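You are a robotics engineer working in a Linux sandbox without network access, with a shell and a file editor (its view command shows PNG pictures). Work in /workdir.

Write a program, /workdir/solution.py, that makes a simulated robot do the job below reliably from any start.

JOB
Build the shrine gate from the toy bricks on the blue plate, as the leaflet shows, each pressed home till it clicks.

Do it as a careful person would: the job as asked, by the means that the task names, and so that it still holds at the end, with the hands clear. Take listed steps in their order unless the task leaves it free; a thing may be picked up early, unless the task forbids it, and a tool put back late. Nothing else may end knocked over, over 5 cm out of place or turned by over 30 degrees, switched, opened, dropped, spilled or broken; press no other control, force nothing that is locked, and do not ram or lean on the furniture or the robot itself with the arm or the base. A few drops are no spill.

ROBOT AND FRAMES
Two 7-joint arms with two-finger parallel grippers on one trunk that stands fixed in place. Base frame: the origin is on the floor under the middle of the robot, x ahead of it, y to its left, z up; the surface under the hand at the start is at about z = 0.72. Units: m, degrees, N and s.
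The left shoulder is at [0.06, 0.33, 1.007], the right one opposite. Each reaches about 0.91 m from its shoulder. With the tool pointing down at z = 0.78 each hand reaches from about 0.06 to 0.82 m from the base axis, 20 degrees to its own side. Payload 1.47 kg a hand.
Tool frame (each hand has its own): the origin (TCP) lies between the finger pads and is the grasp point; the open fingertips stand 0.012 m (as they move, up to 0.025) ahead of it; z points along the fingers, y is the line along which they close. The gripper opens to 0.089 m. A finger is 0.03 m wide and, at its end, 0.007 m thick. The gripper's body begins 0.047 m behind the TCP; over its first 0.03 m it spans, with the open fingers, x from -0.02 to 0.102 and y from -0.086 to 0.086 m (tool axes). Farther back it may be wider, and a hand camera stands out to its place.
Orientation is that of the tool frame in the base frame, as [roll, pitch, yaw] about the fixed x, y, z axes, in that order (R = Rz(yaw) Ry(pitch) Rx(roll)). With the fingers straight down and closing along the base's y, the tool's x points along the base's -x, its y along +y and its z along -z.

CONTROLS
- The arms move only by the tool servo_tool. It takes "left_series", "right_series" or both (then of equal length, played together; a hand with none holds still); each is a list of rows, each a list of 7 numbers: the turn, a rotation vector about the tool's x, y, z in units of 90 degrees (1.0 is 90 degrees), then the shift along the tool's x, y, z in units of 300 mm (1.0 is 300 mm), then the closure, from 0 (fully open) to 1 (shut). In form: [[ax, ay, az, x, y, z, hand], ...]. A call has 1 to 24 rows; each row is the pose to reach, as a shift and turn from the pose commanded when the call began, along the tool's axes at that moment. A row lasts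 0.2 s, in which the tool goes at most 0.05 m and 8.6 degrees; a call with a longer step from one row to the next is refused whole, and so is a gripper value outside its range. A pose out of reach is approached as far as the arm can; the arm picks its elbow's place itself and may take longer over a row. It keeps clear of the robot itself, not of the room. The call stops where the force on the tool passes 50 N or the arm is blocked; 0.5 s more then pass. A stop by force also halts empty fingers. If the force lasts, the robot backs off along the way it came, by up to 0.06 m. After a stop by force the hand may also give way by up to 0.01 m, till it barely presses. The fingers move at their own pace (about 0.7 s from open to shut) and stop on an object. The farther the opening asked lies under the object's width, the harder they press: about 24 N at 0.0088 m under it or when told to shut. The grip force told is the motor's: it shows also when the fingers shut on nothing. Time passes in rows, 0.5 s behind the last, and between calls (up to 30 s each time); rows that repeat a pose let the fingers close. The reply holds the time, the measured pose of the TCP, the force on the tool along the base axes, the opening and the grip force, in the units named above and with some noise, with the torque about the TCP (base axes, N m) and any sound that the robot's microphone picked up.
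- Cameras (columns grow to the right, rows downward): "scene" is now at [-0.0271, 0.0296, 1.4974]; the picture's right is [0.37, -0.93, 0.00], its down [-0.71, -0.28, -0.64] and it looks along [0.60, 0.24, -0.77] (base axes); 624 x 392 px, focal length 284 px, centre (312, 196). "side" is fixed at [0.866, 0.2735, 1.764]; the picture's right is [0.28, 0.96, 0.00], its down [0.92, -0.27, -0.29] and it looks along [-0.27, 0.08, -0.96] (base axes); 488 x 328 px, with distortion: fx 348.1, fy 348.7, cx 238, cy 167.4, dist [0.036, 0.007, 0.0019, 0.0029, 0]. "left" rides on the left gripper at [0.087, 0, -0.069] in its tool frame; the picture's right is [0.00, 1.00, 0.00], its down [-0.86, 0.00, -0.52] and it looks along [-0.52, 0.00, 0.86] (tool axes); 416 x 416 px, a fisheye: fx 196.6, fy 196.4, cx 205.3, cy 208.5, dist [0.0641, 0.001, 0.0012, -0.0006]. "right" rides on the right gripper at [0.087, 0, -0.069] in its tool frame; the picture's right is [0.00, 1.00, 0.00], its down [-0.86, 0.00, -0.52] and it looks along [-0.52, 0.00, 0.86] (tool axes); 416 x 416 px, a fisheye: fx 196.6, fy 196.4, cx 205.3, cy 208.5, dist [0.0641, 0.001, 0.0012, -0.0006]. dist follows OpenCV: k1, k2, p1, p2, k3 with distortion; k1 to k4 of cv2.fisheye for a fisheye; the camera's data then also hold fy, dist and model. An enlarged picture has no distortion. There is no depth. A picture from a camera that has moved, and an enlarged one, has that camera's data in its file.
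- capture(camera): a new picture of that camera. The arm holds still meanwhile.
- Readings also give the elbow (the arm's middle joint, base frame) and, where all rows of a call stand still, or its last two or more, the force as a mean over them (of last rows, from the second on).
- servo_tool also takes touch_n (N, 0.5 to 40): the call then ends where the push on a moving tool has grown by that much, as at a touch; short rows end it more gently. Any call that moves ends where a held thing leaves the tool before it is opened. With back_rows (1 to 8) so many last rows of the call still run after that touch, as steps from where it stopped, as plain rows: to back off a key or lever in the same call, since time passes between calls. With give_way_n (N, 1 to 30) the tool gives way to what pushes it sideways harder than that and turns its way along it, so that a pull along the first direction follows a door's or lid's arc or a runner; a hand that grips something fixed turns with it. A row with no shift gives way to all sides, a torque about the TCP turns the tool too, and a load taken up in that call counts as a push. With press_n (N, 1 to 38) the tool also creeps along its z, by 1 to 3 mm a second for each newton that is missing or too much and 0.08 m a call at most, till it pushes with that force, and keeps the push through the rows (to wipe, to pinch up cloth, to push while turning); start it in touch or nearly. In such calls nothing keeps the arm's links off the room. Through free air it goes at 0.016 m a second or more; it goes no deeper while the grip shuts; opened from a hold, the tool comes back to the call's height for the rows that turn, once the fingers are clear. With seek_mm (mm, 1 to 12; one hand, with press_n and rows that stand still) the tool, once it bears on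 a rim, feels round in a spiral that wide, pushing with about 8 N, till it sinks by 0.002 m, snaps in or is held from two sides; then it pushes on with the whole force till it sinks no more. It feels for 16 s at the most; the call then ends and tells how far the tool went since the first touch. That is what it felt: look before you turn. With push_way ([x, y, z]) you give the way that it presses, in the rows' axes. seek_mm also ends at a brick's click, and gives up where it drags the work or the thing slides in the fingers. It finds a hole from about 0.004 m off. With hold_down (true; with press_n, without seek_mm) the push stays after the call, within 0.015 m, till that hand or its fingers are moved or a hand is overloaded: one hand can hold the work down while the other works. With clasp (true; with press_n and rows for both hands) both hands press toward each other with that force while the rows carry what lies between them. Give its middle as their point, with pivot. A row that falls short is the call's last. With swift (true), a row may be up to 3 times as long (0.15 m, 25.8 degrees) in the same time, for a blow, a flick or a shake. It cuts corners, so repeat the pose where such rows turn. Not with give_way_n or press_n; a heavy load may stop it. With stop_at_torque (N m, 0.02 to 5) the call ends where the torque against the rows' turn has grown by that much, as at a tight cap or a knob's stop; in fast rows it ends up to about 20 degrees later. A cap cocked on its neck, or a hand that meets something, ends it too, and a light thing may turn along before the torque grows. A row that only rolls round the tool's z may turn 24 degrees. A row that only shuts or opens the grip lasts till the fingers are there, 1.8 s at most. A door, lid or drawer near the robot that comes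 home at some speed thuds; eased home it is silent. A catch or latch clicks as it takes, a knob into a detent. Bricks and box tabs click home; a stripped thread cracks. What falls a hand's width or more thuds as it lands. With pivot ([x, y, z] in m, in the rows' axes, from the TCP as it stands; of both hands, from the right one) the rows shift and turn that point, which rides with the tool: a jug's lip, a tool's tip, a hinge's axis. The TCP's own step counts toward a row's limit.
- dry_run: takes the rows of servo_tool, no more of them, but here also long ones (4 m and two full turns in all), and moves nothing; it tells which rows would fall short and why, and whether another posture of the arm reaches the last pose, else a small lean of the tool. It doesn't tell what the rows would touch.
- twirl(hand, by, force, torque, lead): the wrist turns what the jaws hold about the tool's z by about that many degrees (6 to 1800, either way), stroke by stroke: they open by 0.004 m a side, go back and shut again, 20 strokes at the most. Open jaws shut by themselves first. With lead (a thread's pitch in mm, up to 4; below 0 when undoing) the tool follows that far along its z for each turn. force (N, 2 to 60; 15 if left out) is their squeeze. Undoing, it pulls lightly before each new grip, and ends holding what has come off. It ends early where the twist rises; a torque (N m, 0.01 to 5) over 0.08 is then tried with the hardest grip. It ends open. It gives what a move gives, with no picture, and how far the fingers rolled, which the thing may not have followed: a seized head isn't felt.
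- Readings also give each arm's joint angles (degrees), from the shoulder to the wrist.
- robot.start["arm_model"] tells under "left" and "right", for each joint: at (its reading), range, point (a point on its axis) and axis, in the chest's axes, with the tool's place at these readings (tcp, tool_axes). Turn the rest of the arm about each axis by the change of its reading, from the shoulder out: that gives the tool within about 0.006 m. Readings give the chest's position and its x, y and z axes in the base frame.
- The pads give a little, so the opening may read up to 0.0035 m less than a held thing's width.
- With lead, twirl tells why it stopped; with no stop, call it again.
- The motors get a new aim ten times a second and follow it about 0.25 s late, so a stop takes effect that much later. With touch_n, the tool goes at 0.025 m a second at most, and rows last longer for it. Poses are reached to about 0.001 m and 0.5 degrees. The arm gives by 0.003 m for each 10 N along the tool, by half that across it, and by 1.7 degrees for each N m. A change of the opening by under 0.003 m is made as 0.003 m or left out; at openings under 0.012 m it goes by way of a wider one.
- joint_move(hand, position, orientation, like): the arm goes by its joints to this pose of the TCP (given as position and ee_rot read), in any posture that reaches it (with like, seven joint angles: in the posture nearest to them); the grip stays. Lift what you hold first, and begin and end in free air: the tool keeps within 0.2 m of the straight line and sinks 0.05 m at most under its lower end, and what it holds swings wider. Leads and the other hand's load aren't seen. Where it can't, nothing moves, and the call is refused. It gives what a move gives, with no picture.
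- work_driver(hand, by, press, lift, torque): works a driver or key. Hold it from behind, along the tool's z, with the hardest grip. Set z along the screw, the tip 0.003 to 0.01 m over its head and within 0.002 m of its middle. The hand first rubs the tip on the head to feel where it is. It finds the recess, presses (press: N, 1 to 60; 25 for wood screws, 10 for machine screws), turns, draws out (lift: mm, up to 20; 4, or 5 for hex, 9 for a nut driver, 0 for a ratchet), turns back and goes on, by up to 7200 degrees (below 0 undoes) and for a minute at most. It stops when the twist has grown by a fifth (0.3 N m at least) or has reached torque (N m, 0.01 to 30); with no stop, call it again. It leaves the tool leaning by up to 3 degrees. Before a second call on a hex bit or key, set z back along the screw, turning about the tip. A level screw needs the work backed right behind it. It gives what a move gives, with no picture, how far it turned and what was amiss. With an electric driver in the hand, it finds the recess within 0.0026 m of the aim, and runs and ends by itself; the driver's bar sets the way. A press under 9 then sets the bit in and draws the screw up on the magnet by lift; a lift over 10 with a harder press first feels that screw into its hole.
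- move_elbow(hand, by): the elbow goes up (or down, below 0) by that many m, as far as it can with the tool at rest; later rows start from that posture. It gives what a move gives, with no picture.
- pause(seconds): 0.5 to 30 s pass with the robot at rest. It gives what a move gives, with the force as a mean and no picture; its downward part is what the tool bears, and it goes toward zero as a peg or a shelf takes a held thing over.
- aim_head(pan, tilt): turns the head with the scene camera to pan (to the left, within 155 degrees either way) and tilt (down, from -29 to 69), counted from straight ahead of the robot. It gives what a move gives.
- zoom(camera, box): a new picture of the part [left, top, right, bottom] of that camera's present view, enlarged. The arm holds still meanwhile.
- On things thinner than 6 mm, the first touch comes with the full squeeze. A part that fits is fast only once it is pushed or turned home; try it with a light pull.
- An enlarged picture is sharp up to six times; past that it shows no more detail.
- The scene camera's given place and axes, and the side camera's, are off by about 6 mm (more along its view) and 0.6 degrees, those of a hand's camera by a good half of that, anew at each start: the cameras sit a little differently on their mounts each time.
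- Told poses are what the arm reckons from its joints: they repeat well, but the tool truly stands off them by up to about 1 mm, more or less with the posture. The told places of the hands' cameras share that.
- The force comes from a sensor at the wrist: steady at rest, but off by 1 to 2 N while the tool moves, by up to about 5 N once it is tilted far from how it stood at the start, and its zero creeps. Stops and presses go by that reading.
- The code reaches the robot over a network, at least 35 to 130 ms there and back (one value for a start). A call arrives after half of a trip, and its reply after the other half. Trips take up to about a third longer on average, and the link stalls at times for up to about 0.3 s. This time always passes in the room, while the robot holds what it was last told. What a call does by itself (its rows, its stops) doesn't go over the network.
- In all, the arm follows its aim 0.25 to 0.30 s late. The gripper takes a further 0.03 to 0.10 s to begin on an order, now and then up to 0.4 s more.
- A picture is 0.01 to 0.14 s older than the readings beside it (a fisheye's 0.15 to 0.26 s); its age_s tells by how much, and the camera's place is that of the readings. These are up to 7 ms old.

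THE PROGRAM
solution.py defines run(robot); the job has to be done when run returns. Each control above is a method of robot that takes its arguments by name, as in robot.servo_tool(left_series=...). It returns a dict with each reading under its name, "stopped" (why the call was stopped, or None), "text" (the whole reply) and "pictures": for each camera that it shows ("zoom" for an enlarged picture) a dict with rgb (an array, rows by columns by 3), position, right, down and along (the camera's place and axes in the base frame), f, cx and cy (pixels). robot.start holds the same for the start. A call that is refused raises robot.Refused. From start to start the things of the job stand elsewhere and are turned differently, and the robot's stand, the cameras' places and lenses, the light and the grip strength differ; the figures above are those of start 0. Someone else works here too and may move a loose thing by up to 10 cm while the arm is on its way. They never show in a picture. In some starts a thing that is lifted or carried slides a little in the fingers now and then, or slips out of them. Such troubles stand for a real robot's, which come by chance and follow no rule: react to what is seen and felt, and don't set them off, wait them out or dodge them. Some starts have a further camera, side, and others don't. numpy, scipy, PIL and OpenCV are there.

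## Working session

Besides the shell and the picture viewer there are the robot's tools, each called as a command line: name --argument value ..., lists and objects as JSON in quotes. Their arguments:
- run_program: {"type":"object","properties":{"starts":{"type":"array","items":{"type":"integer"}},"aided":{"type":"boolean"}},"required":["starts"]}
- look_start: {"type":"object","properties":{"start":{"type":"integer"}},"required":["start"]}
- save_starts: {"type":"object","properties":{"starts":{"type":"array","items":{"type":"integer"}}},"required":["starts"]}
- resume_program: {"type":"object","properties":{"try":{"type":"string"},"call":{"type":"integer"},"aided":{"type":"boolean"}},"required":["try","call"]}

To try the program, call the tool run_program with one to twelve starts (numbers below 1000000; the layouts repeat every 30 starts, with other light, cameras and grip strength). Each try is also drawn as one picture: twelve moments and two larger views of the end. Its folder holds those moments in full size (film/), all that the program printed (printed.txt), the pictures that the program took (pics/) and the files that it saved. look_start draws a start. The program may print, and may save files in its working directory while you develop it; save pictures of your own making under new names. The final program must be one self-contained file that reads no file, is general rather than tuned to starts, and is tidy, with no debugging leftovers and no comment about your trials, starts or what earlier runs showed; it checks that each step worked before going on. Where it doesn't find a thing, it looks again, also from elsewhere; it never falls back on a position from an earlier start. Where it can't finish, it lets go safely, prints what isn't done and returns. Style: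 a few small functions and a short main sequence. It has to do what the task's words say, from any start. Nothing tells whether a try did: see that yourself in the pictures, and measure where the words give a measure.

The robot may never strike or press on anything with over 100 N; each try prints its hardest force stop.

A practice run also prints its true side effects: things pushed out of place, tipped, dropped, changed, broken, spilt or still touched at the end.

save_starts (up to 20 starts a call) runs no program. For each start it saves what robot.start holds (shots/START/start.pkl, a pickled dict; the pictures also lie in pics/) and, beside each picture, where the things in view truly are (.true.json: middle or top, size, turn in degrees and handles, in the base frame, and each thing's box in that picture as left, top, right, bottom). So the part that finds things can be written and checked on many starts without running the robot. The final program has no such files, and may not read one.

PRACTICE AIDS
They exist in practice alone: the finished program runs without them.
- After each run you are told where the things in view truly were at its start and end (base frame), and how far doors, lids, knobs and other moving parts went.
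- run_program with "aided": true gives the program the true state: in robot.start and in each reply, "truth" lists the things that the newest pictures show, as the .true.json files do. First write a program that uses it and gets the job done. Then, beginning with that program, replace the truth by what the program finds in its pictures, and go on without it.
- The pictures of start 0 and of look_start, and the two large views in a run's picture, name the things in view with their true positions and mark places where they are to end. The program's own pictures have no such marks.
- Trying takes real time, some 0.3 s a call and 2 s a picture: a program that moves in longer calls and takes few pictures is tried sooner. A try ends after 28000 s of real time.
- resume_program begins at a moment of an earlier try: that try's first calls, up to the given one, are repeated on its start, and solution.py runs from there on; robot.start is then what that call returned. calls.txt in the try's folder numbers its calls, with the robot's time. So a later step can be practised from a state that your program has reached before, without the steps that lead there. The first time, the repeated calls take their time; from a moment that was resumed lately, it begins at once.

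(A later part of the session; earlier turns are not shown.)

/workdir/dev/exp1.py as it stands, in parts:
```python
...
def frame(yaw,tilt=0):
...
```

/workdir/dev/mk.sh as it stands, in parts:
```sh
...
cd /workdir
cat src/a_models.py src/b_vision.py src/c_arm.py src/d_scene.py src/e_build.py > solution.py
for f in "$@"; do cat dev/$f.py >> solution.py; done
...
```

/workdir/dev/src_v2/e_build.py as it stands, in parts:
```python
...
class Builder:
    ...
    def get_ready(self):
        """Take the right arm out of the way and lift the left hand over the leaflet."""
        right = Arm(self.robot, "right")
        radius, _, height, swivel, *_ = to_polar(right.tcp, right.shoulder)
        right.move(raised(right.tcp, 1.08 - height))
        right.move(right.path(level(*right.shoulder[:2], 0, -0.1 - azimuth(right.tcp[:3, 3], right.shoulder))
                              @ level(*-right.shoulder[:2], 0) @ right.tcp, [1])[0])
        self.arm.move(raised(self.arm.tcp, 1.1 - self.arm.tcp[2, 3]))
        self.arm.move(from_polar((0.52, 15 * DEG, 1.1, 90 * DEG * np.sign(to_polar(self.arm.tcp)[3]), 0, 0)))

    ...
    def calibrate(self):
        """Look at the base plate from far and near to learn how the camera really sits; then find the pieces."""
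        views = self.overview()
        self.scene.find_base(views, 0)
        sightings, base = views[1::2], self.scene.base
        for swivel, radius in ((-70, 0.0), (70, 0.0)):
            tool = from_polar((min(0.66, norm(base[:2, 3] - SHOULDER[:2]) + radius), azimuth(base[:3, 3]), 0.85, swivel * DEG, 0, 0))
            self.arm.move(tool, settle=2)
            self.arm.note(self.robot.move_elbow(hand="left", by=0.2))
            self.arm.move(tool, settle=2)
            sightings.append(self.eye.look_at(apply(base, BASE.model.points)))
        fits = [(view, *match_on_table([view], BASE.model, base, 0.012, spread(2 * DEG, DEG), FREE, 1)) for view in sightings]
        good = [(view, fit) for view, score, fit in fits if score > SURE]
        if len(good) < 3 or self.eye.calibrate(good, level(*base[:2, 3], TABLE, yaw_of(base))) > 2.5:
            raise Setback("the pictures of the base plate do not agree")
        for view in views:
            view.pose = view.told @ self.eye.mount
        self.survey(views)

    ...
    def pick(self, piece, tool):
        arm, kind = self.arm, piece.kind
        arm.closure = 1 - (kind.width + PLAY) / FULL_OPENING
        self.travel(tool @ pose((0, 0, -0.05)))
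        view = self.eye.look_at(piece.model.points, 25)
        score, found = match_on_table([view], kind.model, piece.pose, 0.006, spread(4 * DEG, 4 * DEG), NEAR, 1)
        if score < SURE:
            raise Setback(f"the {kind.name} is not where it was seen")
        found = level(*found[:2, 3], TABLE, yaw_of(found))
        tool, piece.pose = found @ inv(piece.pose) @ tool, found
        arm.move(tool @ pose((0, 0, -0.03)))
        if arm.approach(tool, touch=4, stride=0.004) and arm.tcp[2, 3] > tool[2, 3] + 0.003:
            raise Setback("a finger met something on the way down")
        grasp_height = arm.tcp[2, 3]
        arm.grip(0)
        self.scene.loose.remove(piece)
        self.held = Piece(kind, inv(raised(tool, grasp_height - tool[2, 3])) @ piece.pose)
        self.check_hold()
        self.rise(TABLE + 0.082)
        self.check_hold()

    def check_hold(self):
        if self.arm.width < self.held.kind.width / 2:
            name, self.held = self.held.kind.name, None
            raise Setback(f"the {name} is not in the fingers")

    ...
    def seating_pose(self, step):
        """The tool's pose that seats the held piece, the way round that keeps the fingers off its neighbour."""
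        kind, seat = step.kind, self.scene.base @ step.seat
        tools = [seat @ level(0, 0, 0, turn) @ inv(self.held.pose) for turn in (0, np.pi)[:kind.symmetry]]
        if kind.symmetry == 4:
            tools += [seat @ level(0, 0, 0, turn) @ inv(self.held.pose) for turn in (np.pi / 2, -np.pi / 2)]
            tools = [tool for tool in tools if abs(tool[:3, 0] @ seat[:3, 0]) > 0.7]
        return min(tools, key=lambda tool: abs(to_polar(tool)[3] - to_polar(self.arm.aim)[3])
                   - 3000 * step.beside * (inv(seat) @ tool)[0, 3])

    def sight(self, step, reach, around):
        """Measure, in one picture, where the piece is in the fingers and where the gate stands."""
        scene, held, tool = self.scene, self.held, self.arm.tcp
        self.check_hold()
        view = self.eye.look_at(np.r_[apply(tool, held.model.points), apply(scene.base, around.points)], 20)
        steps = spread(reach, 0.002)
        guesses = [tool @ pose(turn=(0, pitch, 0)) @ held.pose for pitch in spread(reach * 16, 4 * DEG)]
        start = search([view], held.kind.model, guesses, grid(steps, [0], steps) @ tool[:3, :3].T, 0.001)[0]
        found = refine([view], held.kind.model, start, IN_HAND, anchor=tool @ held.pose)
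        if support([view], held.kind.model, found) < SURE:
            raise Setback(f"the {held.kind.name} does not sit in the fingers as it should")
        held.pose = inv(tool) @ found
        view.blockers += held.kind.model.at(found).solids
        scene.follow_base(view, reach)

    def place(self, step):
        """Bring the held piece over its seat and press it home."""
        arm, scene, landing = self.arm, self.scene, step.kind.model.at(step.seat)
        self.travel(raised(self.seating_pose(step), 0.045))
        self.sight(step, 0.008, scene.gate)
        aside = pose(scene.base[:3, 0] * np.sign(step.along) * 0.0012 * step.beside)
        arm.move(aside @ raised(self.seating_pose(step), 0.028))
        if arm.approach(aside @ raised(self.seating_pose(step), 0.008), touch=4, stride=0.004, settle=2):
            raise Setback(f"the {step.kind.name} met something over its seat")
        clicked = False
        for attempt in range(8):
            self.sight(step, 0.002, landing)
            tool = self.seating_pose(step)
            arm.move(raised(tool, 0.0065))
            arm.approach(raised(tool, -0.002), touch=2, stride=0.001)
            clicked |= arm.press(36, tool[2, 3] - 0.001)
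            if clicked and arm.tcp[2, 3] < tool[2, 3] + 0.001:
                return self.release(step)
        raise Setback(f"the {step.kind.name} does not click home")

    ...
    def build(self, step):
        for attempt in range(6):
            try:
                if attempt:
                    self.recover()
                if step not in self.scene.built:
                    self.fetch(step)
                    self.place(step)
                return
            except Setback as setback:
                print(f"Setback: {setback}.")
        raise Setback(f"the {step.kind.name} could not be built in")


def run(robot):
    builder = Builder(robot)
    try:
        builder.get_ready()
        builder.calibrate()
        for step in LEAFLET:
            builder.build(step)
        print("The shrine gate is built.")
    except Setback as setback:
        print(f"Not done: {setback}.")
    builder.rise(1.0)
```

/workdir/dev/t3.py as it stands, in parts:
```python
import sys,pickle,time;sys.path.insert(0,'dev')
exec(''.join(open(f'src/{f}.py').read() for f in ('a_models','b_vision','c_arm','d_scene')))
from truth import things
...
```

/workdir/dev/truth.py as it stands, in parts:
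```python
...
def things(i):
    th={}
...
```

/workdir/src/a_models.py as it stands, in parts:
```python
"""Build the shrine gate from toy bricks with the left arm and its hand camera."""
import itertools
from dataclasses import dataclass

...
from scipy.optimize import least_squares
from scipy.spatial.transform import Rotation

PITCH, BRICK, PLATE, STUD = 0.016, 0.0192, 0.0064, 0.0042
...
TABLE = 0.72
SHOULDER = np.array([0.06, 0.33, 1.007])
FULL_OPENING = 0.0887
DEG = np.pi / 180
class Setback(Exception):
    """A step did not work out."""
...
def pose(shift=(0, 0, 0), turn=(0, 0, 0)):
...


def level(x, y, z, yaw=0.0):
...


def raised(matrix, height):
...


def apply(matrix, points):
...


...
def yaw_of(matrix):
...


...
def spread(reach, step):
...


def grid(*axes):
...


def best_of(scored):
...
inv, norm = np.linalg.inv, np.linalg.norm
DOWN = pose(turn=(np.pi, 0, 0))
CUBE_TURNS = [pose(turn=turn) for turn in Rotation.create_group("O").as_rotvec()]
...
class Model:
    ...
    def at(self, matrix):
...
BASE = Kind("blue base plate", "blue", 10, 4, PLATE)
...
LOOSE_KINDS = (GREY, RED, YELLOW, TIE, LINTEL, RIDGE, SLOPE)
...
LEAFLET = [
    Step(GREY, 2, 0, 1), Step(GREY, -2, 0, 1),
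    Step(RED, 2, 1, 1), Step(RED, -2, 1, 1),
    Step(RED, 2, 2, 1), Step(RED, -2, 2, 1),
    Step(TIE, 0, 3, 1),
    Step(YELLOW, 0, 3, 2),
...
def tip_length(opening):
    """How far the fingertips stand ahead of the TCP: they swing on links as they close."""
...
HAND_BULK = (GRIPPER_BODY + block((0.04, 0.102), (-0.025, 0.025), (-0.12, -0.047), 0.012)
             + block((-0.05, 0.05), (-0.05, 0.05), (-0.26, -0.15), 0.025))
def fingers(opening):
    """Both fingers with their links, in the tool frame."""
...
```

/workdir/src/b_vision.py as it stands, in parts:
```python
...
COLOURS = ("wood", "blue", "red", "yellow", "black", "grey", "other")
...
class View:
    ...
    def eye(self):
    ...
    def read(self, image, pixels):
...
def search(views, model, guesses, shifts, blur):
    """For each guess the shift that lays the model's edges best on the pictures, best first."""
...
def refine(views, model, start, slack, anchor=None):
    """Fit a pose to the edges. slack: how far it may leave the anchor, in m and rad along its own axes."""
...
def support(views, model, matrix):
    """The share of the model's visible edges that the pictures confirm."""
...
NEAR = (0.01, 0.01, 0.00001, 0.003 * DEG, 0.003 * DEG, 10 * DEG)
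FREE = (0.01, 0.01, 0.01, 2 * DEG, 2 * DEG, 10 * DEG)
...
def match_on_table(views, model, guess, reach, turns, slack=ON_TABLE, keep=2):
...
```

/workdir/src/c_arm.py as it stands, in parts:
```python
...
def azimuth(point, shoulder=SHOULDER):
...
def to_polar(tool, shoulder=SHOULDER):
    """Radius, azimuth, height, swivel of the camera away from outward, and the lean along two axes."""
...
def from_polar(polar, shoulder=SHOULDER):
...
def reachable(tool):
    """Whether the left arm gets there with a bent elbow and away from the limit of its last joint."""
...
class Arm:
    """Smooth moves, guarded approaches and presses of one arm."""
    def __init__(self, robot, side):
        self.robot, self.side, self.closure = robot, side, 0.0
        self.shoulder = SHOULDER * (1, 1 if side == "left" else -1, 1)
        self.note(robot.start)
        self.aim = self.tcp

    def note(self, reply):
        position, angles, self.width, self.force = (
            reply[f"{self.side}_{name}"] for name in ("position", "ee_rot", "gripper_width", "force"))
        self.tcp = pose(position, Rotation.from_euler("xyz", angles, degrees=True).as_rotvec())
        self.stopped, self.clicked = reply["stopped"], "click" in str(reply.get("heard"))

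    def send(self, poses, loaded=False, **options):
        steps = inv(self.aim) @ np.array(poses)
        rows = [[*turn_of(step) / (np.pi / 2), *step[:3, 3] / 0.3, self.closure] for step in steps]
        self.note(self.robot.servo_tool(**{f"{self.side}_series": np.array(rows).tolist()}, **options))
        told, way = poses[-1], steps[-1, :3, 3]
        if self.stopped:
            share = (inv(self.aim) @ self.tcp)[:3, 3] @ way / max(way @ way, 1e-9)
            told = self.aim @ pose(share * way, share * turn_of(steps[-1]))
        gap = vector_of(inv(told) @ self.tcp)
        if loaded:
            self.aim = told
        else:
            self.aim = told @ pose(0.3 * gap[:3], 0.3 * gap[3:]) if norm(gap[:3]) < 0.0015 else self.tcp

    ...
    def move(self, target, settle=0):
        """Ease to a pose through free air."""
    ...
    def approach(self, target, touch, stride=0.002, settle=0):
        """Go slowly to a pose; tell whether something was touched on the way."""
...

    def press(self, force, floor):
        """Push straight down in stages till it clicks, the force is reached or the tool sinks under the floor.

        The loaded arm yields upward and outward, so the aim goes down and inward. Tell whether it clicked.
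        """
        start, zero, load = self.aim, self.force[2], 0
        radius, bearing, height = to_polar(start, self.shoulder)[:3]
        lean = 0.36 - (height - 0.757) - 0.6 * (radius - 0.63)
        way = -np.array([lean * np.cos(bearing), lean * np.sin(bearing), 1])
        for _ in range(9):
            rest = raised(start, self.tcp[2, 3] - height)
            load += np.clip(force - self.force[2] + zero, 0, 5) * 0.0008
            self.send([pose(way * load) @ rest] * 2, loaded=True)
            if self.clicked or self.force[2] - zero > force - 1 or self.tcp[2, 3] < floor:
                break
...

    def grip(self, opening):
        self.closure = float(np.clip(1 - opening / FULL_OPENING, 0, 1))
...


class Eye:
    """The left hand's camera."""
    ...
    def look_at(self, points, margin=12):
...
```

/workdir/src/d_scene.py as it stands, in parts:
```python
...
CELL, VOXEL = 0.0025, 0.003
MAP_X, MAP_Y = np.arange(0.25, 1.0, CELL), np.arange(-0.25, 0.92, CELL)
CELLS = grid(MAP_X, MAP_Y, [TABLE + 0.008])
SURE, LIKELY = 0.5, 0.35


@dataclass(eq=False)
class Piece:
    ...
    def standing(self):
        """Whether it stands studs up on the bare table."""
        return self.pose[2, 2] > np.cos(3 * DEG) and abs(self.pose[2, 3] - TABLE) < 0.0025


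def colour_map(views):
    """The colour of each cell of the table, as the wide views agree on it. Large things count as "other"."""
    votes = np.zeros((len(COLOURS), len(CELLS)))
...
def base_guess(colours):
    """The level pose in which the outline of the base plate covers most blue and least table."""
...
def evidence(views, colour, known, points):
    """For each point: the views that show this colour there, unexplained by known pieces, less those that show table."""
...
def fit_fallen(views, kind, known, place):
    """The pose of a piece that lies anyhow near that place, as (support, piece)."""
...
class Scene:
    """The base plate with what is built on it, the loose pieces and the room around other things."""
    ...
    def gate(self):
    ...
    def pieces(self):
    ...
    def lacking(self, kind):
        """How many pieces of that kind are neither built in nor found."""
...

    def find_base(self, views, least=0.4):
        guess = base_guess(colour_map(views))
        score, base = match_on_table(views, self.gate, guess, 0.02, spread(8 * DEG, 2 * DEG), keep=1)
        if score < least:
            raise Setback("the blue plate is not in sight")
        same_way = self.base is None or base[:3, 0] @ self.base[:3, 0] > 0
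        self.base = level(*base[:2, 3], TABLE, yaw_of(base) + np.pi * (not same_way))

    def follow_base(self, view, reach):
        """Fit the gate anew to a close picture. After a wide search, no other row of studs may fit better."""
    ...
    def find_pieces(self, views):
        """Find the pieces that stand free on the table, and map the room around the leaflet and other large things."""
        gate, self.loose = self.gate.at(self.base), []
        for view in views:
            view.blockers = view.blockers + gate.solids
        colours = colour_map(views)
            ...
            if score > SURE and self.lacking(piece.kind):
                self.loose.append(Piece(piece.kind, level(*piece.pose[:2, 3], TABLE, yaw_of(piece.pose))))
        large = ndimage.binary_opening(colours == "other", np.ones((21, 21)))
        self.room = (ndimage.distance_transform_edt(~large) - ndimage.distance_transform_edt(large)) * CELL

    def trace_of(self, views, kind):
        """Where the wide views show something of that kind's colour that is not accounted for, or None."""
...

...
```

View /workdir/dev/m1.png

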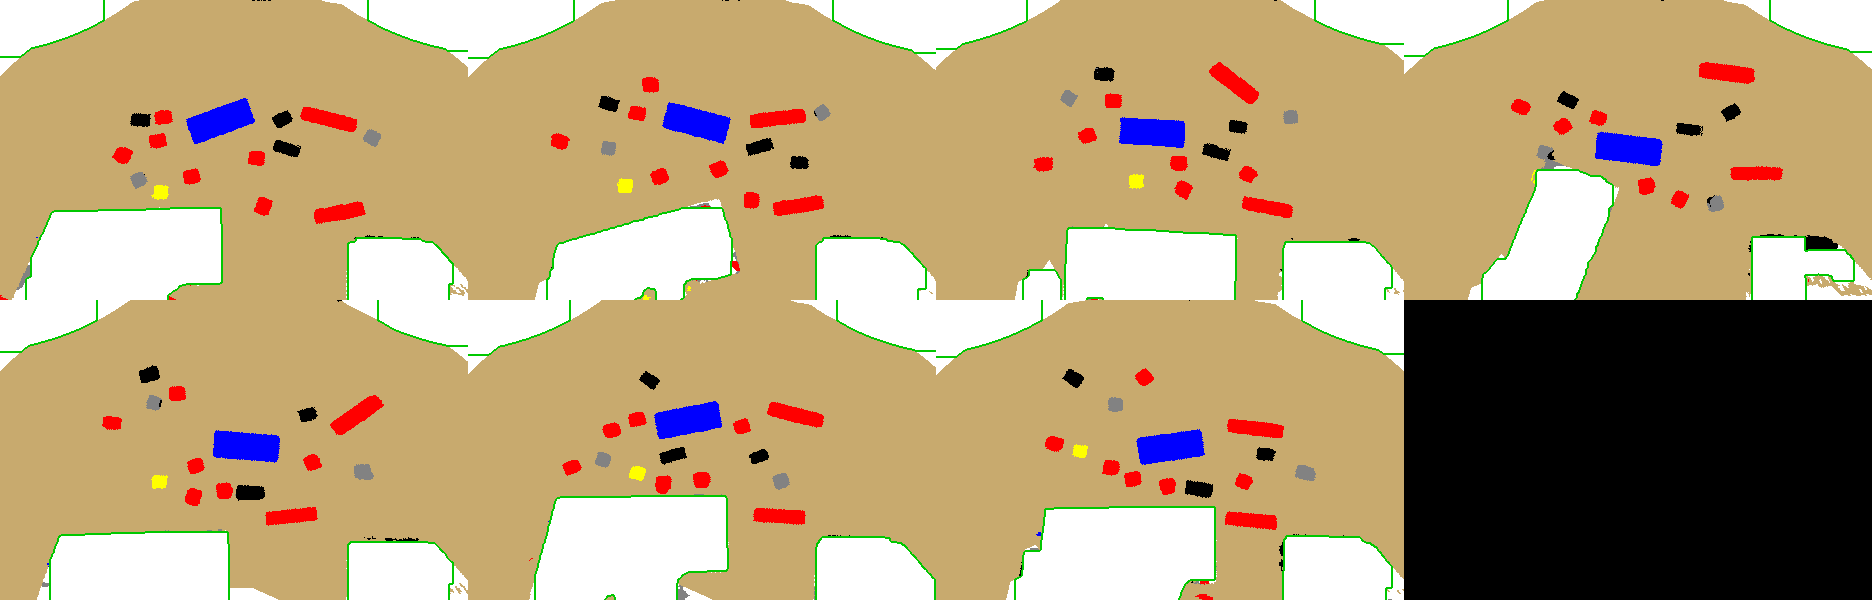

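```bash
cd /workdir; python3 - <<'E'
import re
p='src/c_arm.py';s=open(p).read()
s=s.replace('''        self.robot, self.side, self.closure = robot, side, 0.0
''','''        self.robot, self.side, self.closure, self.clicks = robot, side, 0.0, 0
''')
s=s.replace('''        self.stopped, self.clicked = reply["stopped"], "click" in str(reply.get("heard"))
''','''        self.stopped = reply["stopped"]
        self.clicks += "click" in str(reply.get("heard"))
''')
s=s.replace('''        self.note(self.robot.servo_tool(**{f"{self.side}_series": np.array(rows).tolist()}, **options))
''','''        try:
            self.note(self.robot.servo_tool(**{f"{self.side}_series": np.array(rows).tolist()}, **options))
        except self.robot.Refused as refusal:
            raise Setback(f"a move was refused ({refusal})") from refusal
''')
s=s.replace('''        if loaded:
            self.aim = told
''','''        if loaded and not self.stopped:
            self.aim = told
''')
s=s.replace('''        if self.stopped:
            raise Setback(f"the move was stopped: {self.stopped}")
''','''        if self.stopped or norm(self.tcp[:3, 3] - target[:3, 3]) > 0.01:
            raise Setback(f"the {self.side} arm did not get where it should")
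''')
a=s.index('    def press(self, force, floor):');b=s.index('    def grip(self, opening):')
s=s[:a]+'''    def push(self, start, force):
        """Bear down with about that force. The loaded arm yields upward and outward, so the aim goes down and inward."""
        radius, bearing, height = to_polar(start, self.shoulder)[:3]
        lean = 0.39 - (height - 0.757) - 0.6 * (radius - 0.63)
        give = -0.0008 * force * np.array([lean * np.cos(bearing), lean * np.sin(bearing), 1])
        self.send([pose(give) @ raised(start, self.tcp[2, 3] - height)] * 2, loaded=True)

    def press(self, home, cautious):
        """Push harder and harder till it clicks or the tool is past the height of home.

        A cautious press gives up, and tells False, where the tool does not sink as it would onto studs that fit.
        """
        start, clicks, zero, heights = self.aim, self.clicks, self.force[2], []
        for force in (5, 10, 16, 21, 26, 31, 36, 41):
            self.push(start, force)
            heights.append(self.tcp[2, 3] - home)
            stuck = cautious and force > 10 and heights[-1] > max(0.0025, heights[0] - 0.000025 * (force - 5))
            if stuck or self.clicks > clicks or self.stopped or heights[-1] < -0.0015 or self.force[2] - zero > 37:
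                break
        self.push(start, 0)
        return self.clicks > clicks or not stuck

'''+s[b:]
open(p,'w').write(s)

p='src/a_models.py';s=open(p).read()
s=s.replace('import itertools\n','import functools\nimport itertools\n').replace('from scipy.spatial.transform','from scipy.spatial import cKDTree\nfrom scipy.spatial.transform')
open(p,'w').write(s)

p='src/d_scene.py';s=open(p).read()
a=s.index('    def trace_of(self')
s=s[:a]+'''    def trace_of(self, views, colour):
        """Where the views show something of that colour that is not accounted for, or None."""
        axes = np.arange(0.3, 0.98, 0.006), np.arange(-0.2, 0.88, 0.006), np.arange(TABLE + 0.002, 0.9, 0.006)
        points = grid(*axes)
        votes = np.maximum(evidence(views, colour, self.pieces, points), 0) ** 2 * (self.room_at(points) > 0)
        votes = ndimage.uniform_filter(votes.reshape([len(axis) for axis in axes]), (5, 5, 3))
        blobs = ndimage.label(votes > 0.4 * votes.max())[0].ravel()
        blob = points[blobs == blobs[votes.argmax()]]
        return (blob.min(0) + blob.max(0)) / 2 if votes.max() > 0.8 else None

    def add_fallen(self, views, kinds, place):
        """Fit a piece of one of these kinds to what lies at that place; tell whether one was found."""
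        for view in views:
            view.blockers += self.solids_near(place)
        score, piece = best_of(fit_fallen(views, kind, self.pieces, place) for kind in kinds)
        if score > LIKELY:
            self.loose.append(piece.levelled() if piece.standing else piece)
        return score > LIKELY

    def solids_near(self, place, but=None):
        return [solid for piece in self.pieces for solid in piece.model.solids
                if piece is not but and norm(piece.pose[:2, 3] - place[:2]) < 0.15]

    def obstacles(self, but=None):
        return np.concatenate([piece.model.points[::2] for piece in self.pieces if piece is not but])

    def gaps_at(self, points):
        """Piece by piece: the height of its top, and its distance from each of the points, seen from above."""
        clouds = [piece.model.points for piece in self.pieces]
        return (np.array([[cloud[:, 2].max()] for cloud in clouds]),
                np.array([cKDTree(cloud[:, :2]).query(points[:, :2], distance_upper_bound=0.15)[0] for cloud in clouds]))

    def room_at(self, points):
        """Distance from the points, seen from above, to the leaflet, the toy box and what is unseen; below 0 inside."""
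        index = (points[:, :2] - (MAP_X[0], MAP_Y[0])) / CELL
        return np.where(points[:, 2] > HEADROOM, 1, ndimage.map_coordinates(self.room, index.T, order=1, mode="nearest"))
'''
s=s.replace('SURE, LIKELY = 0.5, 0.35\n','SURE, LIKELY = 0.5, 0.35\nHEADROOM = TABLE + 0.29\n')
s=s.replace('''abs(self.pose[2, 3] - TABLE) < 0.0025
''','''abs(self.pose[2, 3] - TABLE) < 0.0025

    def levelled(self):
        return Piece(self.kind, level(*self.pose[:2, 3], TABLE, yaw_of(self.pose)))
''')
s=s.replace('self.loose.append(Piece(piece.kind, level(*piece.pose[:2, 3], TABLE, yaw_of(piece.pose))))','self.loose.append(piece.levelled())')
s=s.replace('''        large = ndimage.binary_opening(colours == "other", np.ones((21, 21)))
        self.room = (ndimage.distance_transform_edt(~large) - ndimage.distance_transform_edt(large)) * CELL
''','')
s=s.replace('"""Find the pieces that stand free on the table, and map the room around the leaflet and other large things."""','"""Find the pieces that stand free on the table."""')
s=s.replace('''    def find_base(self, views, least=0.4):
        guess = base_guess(colour_map(views))
        score, base = match_on_table(views, self.gate, guess, 0.02, spread(8 * DEG, 2 * DEG), keep=1)
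''','''    def find_base(self, views, least=0.4):
        """Find the base plate, and map the room around the leaflet and other large things."""
        colours = colour_map(views)
        large = ndimage.binary_opening(colours == "other", np.ones((21, 21)))
        self.room = (ndimage.distance_transform_edt(~large) - ndimage.distance_transform_edt(large)) * CELL
        score, base = match_on_table(views, self.gate, base_guess(colours), 0.02, spread(8 * DEG, 2 * DEG), keep=1)
''')
s=s.replace('view.blockers = view.blockers + gate.solids','view.blockers += gate.solids')
open(p,'w').write(s)
E
cat > src/e_plan.py <<'E'

# ---------------------------------------------------------------- planning grasps and ways

PLAY = 0.010


@dataclass
class Grasp:
    """A pose of the tool and its opening for taking a piece, and how the piece then sits in the tool's frame."""
    piece: Piece
    tool: np.ndarray
    opening: float
    held: Piece


@functools.cache
def hand(opening):
    return HAND_BULK + fingers(opening)


def cheapest(options, further_cost):
    """Of (cost, option) pairs, the option whose cost and further cost add up to least, or None."""
    least, best = np.inf, None
    for cost, option in sorted(options, key=lambda item: item[0]):
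        if cost < least and (total := cost + further_cost(option)) < least:
            least, best = total, option
    return best


def clearance(tool, solids, points):
    local = apply(inv(tool), points[norm(points[:, :2] - tool[:2, 3], axis=1) < 0.2])
    return min((local @ planes[:, :3].T + planes[:, 3]).max(1).min(initial=1) for planes in solids)


def crowding(scene, tool, opening, others):
    """The cost of sliding the hand into that pose: infinite where it does not reach or would touch something."""
    if not reachable(tool):
        return np.inf
    points = apply(tool, hand(opening).points)
    room = scene.room_at(points).min()
    if points[:, 2].min() < TABLE + 0.0005 or room < -0.045:
        return np.inf
    gap = min(clearance(tool @ pose((0, 0, -back)), hand(opening).solids, others) for back in (0, 0.025, 0.05))
    cost = 1000 * max(0, 0.008 - gap) + 300 * max(0, 0.015 - room) + (to_polar(tool)[3] / (90 * DEG)) ** 4
    return cost if gap > 0.002 else np.inf


def grasp_at(piece, spot, width, tip_height, roll=0.0, pitch=0.0):
    """A grasp across the y of a spot on the piece's lowest face, with the lowest fingertip that high over it."""
    opening, pivot = round(width + PLAY, 4), spot @ level(0, 0, tip_height + 0.0115) @ DOWN
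    rolled, pitched = pose(turn=(roll, 0, 0)), pose(turn=(0, pitch, 0))
    down = (rolled @ pitched)[2, :3]
    lowest = abs(down) @ (0.0155, opening / 2 + 0.007, tip_length(opening))
    pitched = pitched @ pose((0, 0, (0.0115 - lowest) / down[2]))
    return Grasp(piece, pivot @ rolled @ pitched, opening, Piece(piece.kind, inv(pivot @ pitched) @ piece.pose))


def building_grasps(piece, step):
    """Upright grasps from which the piece can be pressed onto its seat, with the fingers off its neighbour."""
    kind = piece.kind
    tip_height = 0.001 if kind.height < BRICK else 0.005 if kind.sloped else 0.007
    alongs = [-0.006] if kind.sloped else [-0.002, 0.002] if step.beside else [0]
    for along, quarter in itertools.product(alongs, range(0, 4, 1 if kind.symmetry == 4 else 2)):
        yield grasp_at(piece, piece.pose @ level(0, 0, 0, quarter * np.pi / 2) @ level(along, 0, 0), kind.width, tip_height)


def fetching_grasps(piece):
    """Grasps of a piece that lies anyhow, leaning if need be, as (cost, grasp)."""
    kind = piece.kind
    middle = piece.pose @ pose((-0.006 * kind.sloped, 0, kind.size[2] / 2))
    for turn in sorted(CUBE_TURNS, key=lambda turn: -(middle @ turn)[2, 2])[:4]:
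        long, wide, high = abs(kind.size @ turn[:3, :3])
        if wide + PLAY > FULL_OPENING or (kind.sloped and abs(turn[0, 1]) > 0.5 and abs(turn[1, 2]) < 0.5):
            continue
        tip_heights = {max(0.0015, high - depth) for depth in ((0.03, 0.016) if piece.standing else (0.03, 0.022, 0.015))}
        rolls = spread(2 if high < BRICK else 22, 2) if piece.standing else spread(16, 8)
        for along, tip_height, roll, pitch in itertools.product(
                spread(max(0, long / 2 - 0.018), PITCH), tip_heights, rolls, range(-30, 61, 5)):
            spot = middle @ turn @ pose((along, kind.sloped * 0.006 * turn[0, 1], -high / 2))
            cost = abs(pitch) / 10 + abs(roll) / 3 + 60 * abs(along) + 100 * (tip_height + 0.03 - high)
            yield cost, functools.partial(grasp_at, piece, spot, wide, tip_height, roll * DEG, pitch * DEG)


@functools.cache
def ways_up(kind):
    """Rows of a cost and an up-direction in which a piece may be let go: on a face, or tilted so that it drops onto it."""
    found = []
    for turn in CUBE_TURNS:
        long, _, high = abs(kind.size @ turn[:3, :3])
        for tilt in np.arange(0, np.arctan2(long, high) - 12 * DEG, 4 * DEG):
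            cost = 12 * (1 - turn[2, 2]) + 300 * (high - kind.size[2]) + 5 * tilt
            found.append((cost, *apply(turn, (np.sin(tilt), 0, np.cos(tilt)))))
    return np.array(found)


def landing(held, opening):
    """The best way to set the held piece on the table, studs up if it can be done, as (cost, the tool's pose)."""
    ways = ways_up(held.kind)
    ups = ways[:, 1:] @ held.pose[:3, :3].T
    lowest, leans = (held.model.points @ ups.T).min(0), np.arccos(np.clip(-ups[:, 2], -1, 1))
    clear = ((hand(opening).points @ ups.T).min(0) > lowest + 0.0005) & (leans < 75 * DEG)
    best = np.argmin(ways[:, 0] + 2 * leans ** 2 + 100 * ~clear)
    turn = np.cross(ups[best], (0, 0, -1)) / np.sinc(leans[best] / np.pi)
    return ways[best, 0] + 2 * leans[best] ** 2 + 100 * ~clear[best], level(0, 0, TABLE - lowest[best]) @ DOWN @ pose(turn=turn)


def grasp_to_build(scene, pieces, step):
    """The best grasp of one of these pieces for building it in, or None."""
    options = [(10 * norm(piece.pose[:2, 3] - scene.base[:2, 3]), grasp)
               for piece in pieces if piece.standing for grasp in building_grasps(piece, step)]
    return cheapest(options, lambda grasp: crowding(scene, grasp.tool, grasp.opening, scene.obstacles(but=grasp.piece)))


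def grasp_to_fetch(scene, pieces):
    """The best grasp of one of these pieces for standing it in a better place, or None."""
    others = {piece: scene.obstacles(but=piece) for piece in pieces}

    def further_cost(make):
        grasp = make()
        cost = crowding(scene, grasp.tool, grasp.opening, others[grasp.piece])
        if cost == np.inf or clearance(np.eye(4), HAND_BULK.solids, grasp.held.model.points) < 0.004:
            return np.inf
        return cost + landing(grasp.held, grasp.opening)[0]

    make = cheapest([option for piece in pieces for option in fetching_grasps(piece)], further_cost)
    return make and make()


def free_spot(scene, held, opening, tool):
    """A pose of the tool that sets the held piece down, not far from the tool's present one, with room around it."""
    rest, others = landing(held, opening)[1], scene.obstacles()
    targets = np.array([level(*SHOULDER[:2], 0, bearing) @ level(radius, 0, 0, swivel) @ rest for radius, bearing, swivel
                        in grid(np.arange(0.47, 0.66, 0.02), spread(51 * DEG, 3 * DEG), spread(120 * DEG, 30 * DEG))])
    outline = held.model.points[held.model.straight][::12]
    points = np.concatenate([apply(target, outline) for target in targets])
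    tops, gaps = scene.gaps_at(points)
    cramped = (300 * np.maximum(0, 0.03 + 0.4 * (tops - TABLE) - gaps).max(0)
               + 150 * np.maximum(0, 0.08 - scene.room_at(points))).reshape(len(targets), -1).max(1)
    costs = cramped + 8 * norm(targets[:, :2, 3] - tool[:2, 3], axis=1) - targets[:, :3, 0] @ tool[:3, 0]
    target = cheapest(zip(costs, targets), lambda target: crowding(scene, target, opening, others))
    if target is None:
        raise Setback(f"there is no room to set the {held.kind.name} down")
    return target


def route(scene, start, end, load):
    """Poses that take the hand and its load over the pieces and round the leaflet, no higher than need be."""
    first, last = to_polar(start), to_polar(end)

    def swept(*legs):
        tools = [from_polar(polar) for leg in legs for polar in np.linspace(*leg, 12)]
        return np.concatenate([apply(tool, load) for tool in tools]), np.repeat([tool[2, 3] for tool in tools], len(load))

    def height(leg):
        points, heights = swept(leg)
        tops, gaps = scene.gaps_at(points)
        return (np.where(gaps < 0.025, tops, TABLE + BRICK).max(0) + 0.02 - points[:, 2] + heights).max()

    def tightness(middle):
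        rooms = scene.room_at(swept((first, middle), (middle, last))[0]).reshape(24, -1).min(1)
        return np.maximum(0, 0.03 - rooms).sum()

    middle = min((np.r_[(first + last)[:3] / 2 + (bulge, 0, 0), (first + share * (last - first))[3:]]
                  for bulge in (0, 0.03, 0.06) for share in (0.5, 0, 1)), key=tightness)
    heights = height((first, middle)), height((middle, last))
    stops = [from_polar(np.r_[polar[:2], max(polar[2], least), polar[3:]])
             for polar, least in ((first, heights[0]), (middle, max(heights)), (last, heights[1]))]
    return [stop for stop in stops if min(norm(stop - start), norm(stop - end)) > 0.004]
E
git mv 2>/dev/null; mv src/e_build.py dev/src_v2/e_build_old2.py
cat > src/f_build.py <<'E'

# ---------------------------------------------------------------- the job

LOOKOUTS = (((0.58, 24, 1.03), (0.58, 0, 1.03), (0.58, -24, 1.03)), ((0.52, 33, 1.07), (0.6, 7, 1.0), (0.52, -31, 1.07)))
IN_HAND = (0.004, 0.001, 0.00001, 0.03 * DEG, 0.3 * DEG, 0.3 * DEG)
SLID = (0.004, 0.001, 0.001, 0.03 * DEG, 0.3 * DEG, 0.3 * DEG)


class Builder:
    def __init__(self, robot):
        self.robot, self.arm, self.scene = robot, Arm(robot, "left"), Scene()
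        self.eye, self.held, self.opening, self.lookouts = Eye(robot, self.arm), None, FULL_OPENING, LOOKOUTS

    def get_ready(self):
        """Take the right arm out of the way and lift the left hand over the leaflet."""
        right = Arm(self.robot, "right")
        right.move(raised(right.tcp, 1.08 - right.tcp[2, 3]))
        polar = to_polar(right.aim, right.shoulder)
        right.move(from_polar(np.r_[polar[0], -6 * DEG, polar[2:]], right.shoulder))
        self.arm.move(raised(self.arm.tcp, 1.1 - self.arm.tcp[2, 3]))
        self.arm.move(from_polar((0.52, 15 * DEG, 1.1, 90 * DEG * np.sign(to_polar(self.arm.tcp)[3]), 0, 0)))

    def travel(self, target):
        """Go to a pose over everything on the table."""
        if self.scene.base is not None:
            load = (hand(self.opening) + self.held.model if self.held else hand(self.opening)).points[::3]
            for stop in route(self.scene, self.arm.aim, target, load):
                self.arm.move(stop)
        self.arm.move(target, settle=3)

    def overview(self, place=None):
        """Wide pictures from three lookouts, and enlarged ones of the table or of one place."""
        views = []
        for radius, bearing, height in self.lookouts[0][::1 if azimuth(self.arm.tcp[:3, 3]) > 0 else -1]:
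            self.travel(from_polar((radius, bearing * DEG, height, 0, 0, -12 * DEG)))
            if self.arm.closure:
                self.open(FULL_OPENING)
            area = (grid((0.46, 0.8), 0.33 + 0.5 * bearing * DEG + spread(0.18, 0.18), [TABLE]) if place is None
                    else place + grid((-0.09, 0.09), (-0.09, 0.09), [0]))
            views += [self.eye.wide(), self.eye.look_at(area, 0)]
        return views

    def calibrate(self):
        """Look at the base plate from far and near to learn how the camera really sits; then find the pieces."""
        views = self.overview()
        self.scene.find_base(views, 0)
        sightings, base = views[1::2], self.scene.base
        for swivel in (-70 * DEG, 70 * DEG):
            tool = from_polar((min(0.66, norm(base[:2, 3] - SHOULDER[:2])), azimuth(base[:3, 3]), 0.85, swivel, 0, 0))
            self.arm.move(tool, settle=2)
            self.arm.note(self.robot.move_elbow(hand="left", by=0.2))
            self.arm.move(tool, settle=2)
            sightings.append(self.eye.look_at(apply(base, BASE.model.points)))
        fits = [(view, *match_on_table([view], BASE.model, base, 0.012, spread(2 * DEG, DEG), FREE, 1)) for view in sightings]
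        good = [(view, fit) for view, score, fit in fits if score > SURE]
        if len(good) < 3 or self.eye.calibrate(good, base) > 2.5:
            raise Setback("the pictures of the base plate do not agree")
        for view in views:
            view.pose = view.told @ self.eye.mount
        self.survey(views)

    def survey(self, views):
        """Find the base plate and the standing pieces, then look closely at whatever else has a missing piece's colour."""
        scene = self.scene
        scene.find_base(views)
        scene.find_pieces(views)
        for colour in COLOURS[2:6]:
            while kinds := [kind for kind in LOOSE_KINDS if kind.colour == colour and scene.lacking(kind)]:
                place = scene.trace_of(views[::2], colour)
                if place is None or not scene.add_fallen(self.overview(place), kinds, place):
                    break

    def open(self, opening):
        self.opening = opening
        self.arm.grip(opening)

    def check_hold(self):
        if self.arm.width < 0.004:
            name, self.held = self.held.kind.name, None
            raise Setback(f"the {name} is not in the fingers")

    def pick(self, grasp):
        """Look at the piece from close by, take it and lift it."""
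        arm, piece, stand = self.arm, grasp.piece, level(*grasp.piece.pose[:2, 3], TABLE)
        self.travel(grasp.tool @ pose((0, 0, -0.05)))
        self.open(grasp.opening)
        view = self.eye.look_at(piece.model.points, 25)
        view.blockers += self.scene.solids_near(piece.pose[:3, 3], but=piece)
        score, found = match_on_table([view], piece.model.at(inv(stand)), stand, 0.006, spread(4 * DEG, 4 * DEG), NEAR, 1)
        if score < (SURE if piece.standing else LIKELY):
            raise Setback(f"the {piece.kind.name} is not where it was seen")
        tool = found @ inv(stand) @ grasp.tool
        arm.move(tool @ pose((0, 0, -0.03)))
        if arm.approach(tool, touch=4, stride=0.004) and norm(arm.tcp[:3, 3] - tool[:3, 3]) > 0.003:
            raise Setback("a finger met something on the way down")
        short = raised(tool, arm.tcp[2, 3] - tool[2, 3])
        arm.grip(0)
        self.scene.loose.remove(piece)
        self.held = Piece(piece.kind, inv(short) @ tool @ grasp.held.pose)
        self.check_hold()
        arm.move(raised(arm.aim, 0.05))
        self.check_hold()

    def put_down(self):
        arm, held = self.arm, self.held
        tool = free_spot(self.scene, held, self.opening, arm.aim)
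        self.travel(raised(tool, 0.035))
        self.check_hold()
        arm.approach(raised(tool, -0.003), touch=3.5)
        self.scene.loose.append(Piece(held.kind, arm.tcp @ held.pose).levelled())
        self.held = None
        self.open(self.opening)
        arm.move(arm.aim @ pose((0, 0, -0.05)))

    def fetch(self, step):
        """Get a piece for this step into the hand. First stand up what has fallen, and move what is too far or hemmed in."""
        scene = self.scene
        for _ in range(6):
            wanted = [piece for piece in scene.loose if piece.kind is step.kind]
            grasp = grasp_to_fetch(scene, [piece for piece in scene.loose if not piece.standing])
            if not grasp and (direct := grasp_to_build(scene, wanted, step)):
                return self.pick(direct)
            neighbours = [piece for piece in scene.loose if piece not in wanted and any(
                clearance(other.pose, other.kind.model.solids, piece.model.points) < 0.025 for other in wanted)]
            grasp = grasp or grasp_to_fetch(scene, wanted) or grasp_to_fetch(scene, neighbours)
            if not grasp:
                break
            self.pick(grasp)
            self.put_down()
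            if not grasp.piece.standing:
                self.survey(self.overview())
        raise Setback(f"no {step.kind.name} is in sight that can be gripped")

    def seating_pose(self, step):
        """The tool's pose that seats the held piece, the way round that keeps the fingers off its neighbour."""
        seat, count = self.scene.base @ step.seat, step.kind.symmetry
        tools = [seat @ level(0, 0, 0, 2 * np.pi * turn / count) @ inv(self.held.pose) for turn in range(count)]
        return min((tool for tool in tools if abs(tool[:3, 0] @ seat[:3, 0]) > 0.7), key=lambda tool:
                   abs(to_polar(tool)[3] - to_polar(self.arm.aim)[3]) - 3000 * step.beside * (inv(seat) @ tool)[0, 3])

    def sight(self, reach, around):
        """Measure, in one picture, where the piece is in the fingers and where the gate stands."""
        scene, model, tool, steps = self.scene, self.held.model, self.arm.tcp, spread(reach, 0.002)
        self.check_hold()
        view = self.eye.look_at(np.r_[apply(tool, model.points), apply(scene.base, around.points)], 20)
        guesses = [tool @ pose(turn=(0, pitch, 0)) for pitch in spread(reach * 16, 4 * DEG)]
        start = search([view], model, guesses, grid(steps, [0], steps) @ tool[:3, :3].T, 0.001)[0]
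        found = refine([view], model, start, SLID, anchor=tool)
        if abs(found[2, 3] - tool[2, 3]) < 0.001:
            found = refine([view], model, found, IN_HAND, anchor=tool)
        if support([view], model, found) < LIKELY:
            raise Setback(f"the {self.held.kind.name} does not sit in the fingers as it should")
        self.held.pose = inv(tool) @ found @ self.held.pose
        view.blockers += model.at(found).solids
        scene.follow_base(view, reach)

    def set_on(self, step):
        """Bring the held piece over its seat and press it onto the studs, aiming anew as long as it only rests on them."""
        arm, scene = self.arm, self.scene
        self.travel(raised(self.seating_pose(step), 0.045))
        self.sight(0.008, scene.gate)
        aside = pose(scene.base[:3, 0] * np.sign(step.along) * 0.0012 * step.beside)
        arm.move(aside @ raised(self.seating_pose(step), 0.028))
        if arm.approach(aside @ raised(self.seating_pose(step), 0.008), touch=4, stride=0.004, settle=2):
            raise Setback(f"the {step.kind.name} met something over its seat")
        for nudge in (0, 0, 0.0007, -0.0007, 0, 0.0013, -0.0013):
            self.sight(0.002, step.kind.model.at(step.seat))
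            tool = self.seating_pose(step) @ pose((nudge, 0, 0))
            arm.move(raised(tool, 0.0065))
            arm.approach(raised(tool, -0.002), touch=2, stride=0.001)
            self.check_hold()
            if arm.press(tool[2, 3], cautious=True):
                return
            arm.move(raised(tool, 0.008), settle=2)
        raise Setback(f"the {step.kind.name} does not go onto its studs")

    def tamp(self, step):
        """Press on the piece's top with the shut fingertips; tell whether that top is then where it belongs."""
        arm, kind, seat, excess = self.arm, step.kind, self.scene.base @ step.seat, []
        arm.grip(0)
        for along in (-0.032, 0.032) if kind.length > 0.1 else [-0.008 * kind.sloped]:
            top = level(*apply(seat, (along, 0, kind.size[2] + tip_length(0))), yaw_of(arm.aim)) @ DOWN
            arm.move(raised(top, 0.014))
            arm.approach(raised(top, -0.003), touch=2, stride=0.001)
            arm.press(top[2, 3], cautious=False)
            excess.append(arm.tcp[2, 3] - top[2, 3])
            arm.move(raised(top, 0.014))
        return np.abs(excess).max() < 0.002

    def build_in(self, step):
        self.fetch(step)
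        clicks = self.arm.clicks
        self.set_on(step)
        self.held = None
        self.open(self.opening)
        self.arm.move(raised(self.arm.aim, 0.035))
        if not (self.arm.clicks > clicks or self.tamp(step) or self.arm.clicks > clicks):
            raise Setback(f"the {step.kind.name} has not clicked home")
        self.scene.built.append(step)

    def recover(self):
        """Empty the hand and look at the table anew, from other places than the last time."""
        self.lookouts = self.lookouts[::-1]
        if self.held and self.arm.width > 0.004:
            self.put_down()
        self.held = None
        self.survey(self.overview())

    def withdraw(self):
        """Leave the hand empty and well above the work."""
        with contextlib.suppress(Setback):
            if self.held:
                self.put_down()
        with contextlib.suppress(Setback):
            self.travel(from_polar((0.58, 0, 1.05, to_polar(self.arm.aim)[3], 0, 0)))


def persist(action, remedy, tries):
    """Do something; after a setback apply the remedy and do it again."""
    for attempt in range(tries):
        try:
            if attempt:
                remedy()
            return action()
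        except Setback as setback:
            print(f"Setback: {setback}.")
    raise Setback(f"gave up after {tries} tries")


def run(robot):
    builder = Builder(robot)
    try:
        builder.get_ready()
        persist(builder.calibrate, builder.recover, 3)
        for step in LEAFLET:
            persist(functools.partial(builder.build_in, step), builder.recover, 7)
        print("The shrine gate is built.")
    except Setback as setback:
        left = ", ".join(step.kind.name for step in LEAFLET if step not in builder.scene.built)
        print(f"Not done ({setback}). Still to be built in: {left}.")
    builder.withdraw()
E
sed -i 's/^import functools/import contextlib\nimport functools/' src/a_models.py
sed -i 's#src/e_build.py#src/e_plan.py src/f_build.py#' dev/mk.sh
sed -i "s/'d_scene')))/'d_scene','e_plan')))/" dev/t3.py
cat dev/lay.py | head -40
```

```text
import sys; sys.path.insert(0,'dev')
from truth import *
import cv2
col={'blue':(200,60,30),'grey':(130,130,130),'red':(30,30,220),'yellow':(0,200,230),'black':(0,0,0),'leaflet':(200,200,200),'toy':(150,150,0)}
tiles=[]
for i in range(30):
    im=np.full((330,400,3),255,np.uint8)
    P=lambda x,y:(int((0.82-y)*400),int((0.95-x)*400))
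    for sy in (0.33,-0.33): cv2.circle(im,P(0.06,sy),int(0.715*400),(0,200,0),1)
    far=[]
    for t in things(i):
        c=np.array(t['centre'][:2]);a=np.radians(t['yaw']);u=np.array([np.cos(a),np.sin(a)]);v=np.array([-u[1],u[0]])
        L,W=t['size'][:2]
        pts=np.array([P(*(c+u*L/2*s+v*W/2*q)) for s,q in((1,1),(1,-1),(-1,-1),(-1,1))])
        cv2.fillPoly(im,[pts],col[t['name'].split()[0]])
        if 'slop' in t['name']: cv2.line(im,P(*c),P(*(c+u*0.04)),(255,0,255),1)
        d=np.hypot(c[0]-.06,c[1]-.33); d2=np.hypot(c[0]-.06,c[1]+.33)
        if d>0.70: far.append((t['name'].replace('two-by-',''),round(d,3),round(d2,3)))
    print(i,far)
    cv2.putText(im,str(i),(5,20),0,0.7,(0,0,0),2)
    cv2.rectangle(im,(0,0),(399,329),(0,0,0))
    tiles.append(im)
cv2.imwrite('dev/m1.png',np.vstack([np.hstack(tiles[k:k+5]) for k in range(0,30,5)]))
```

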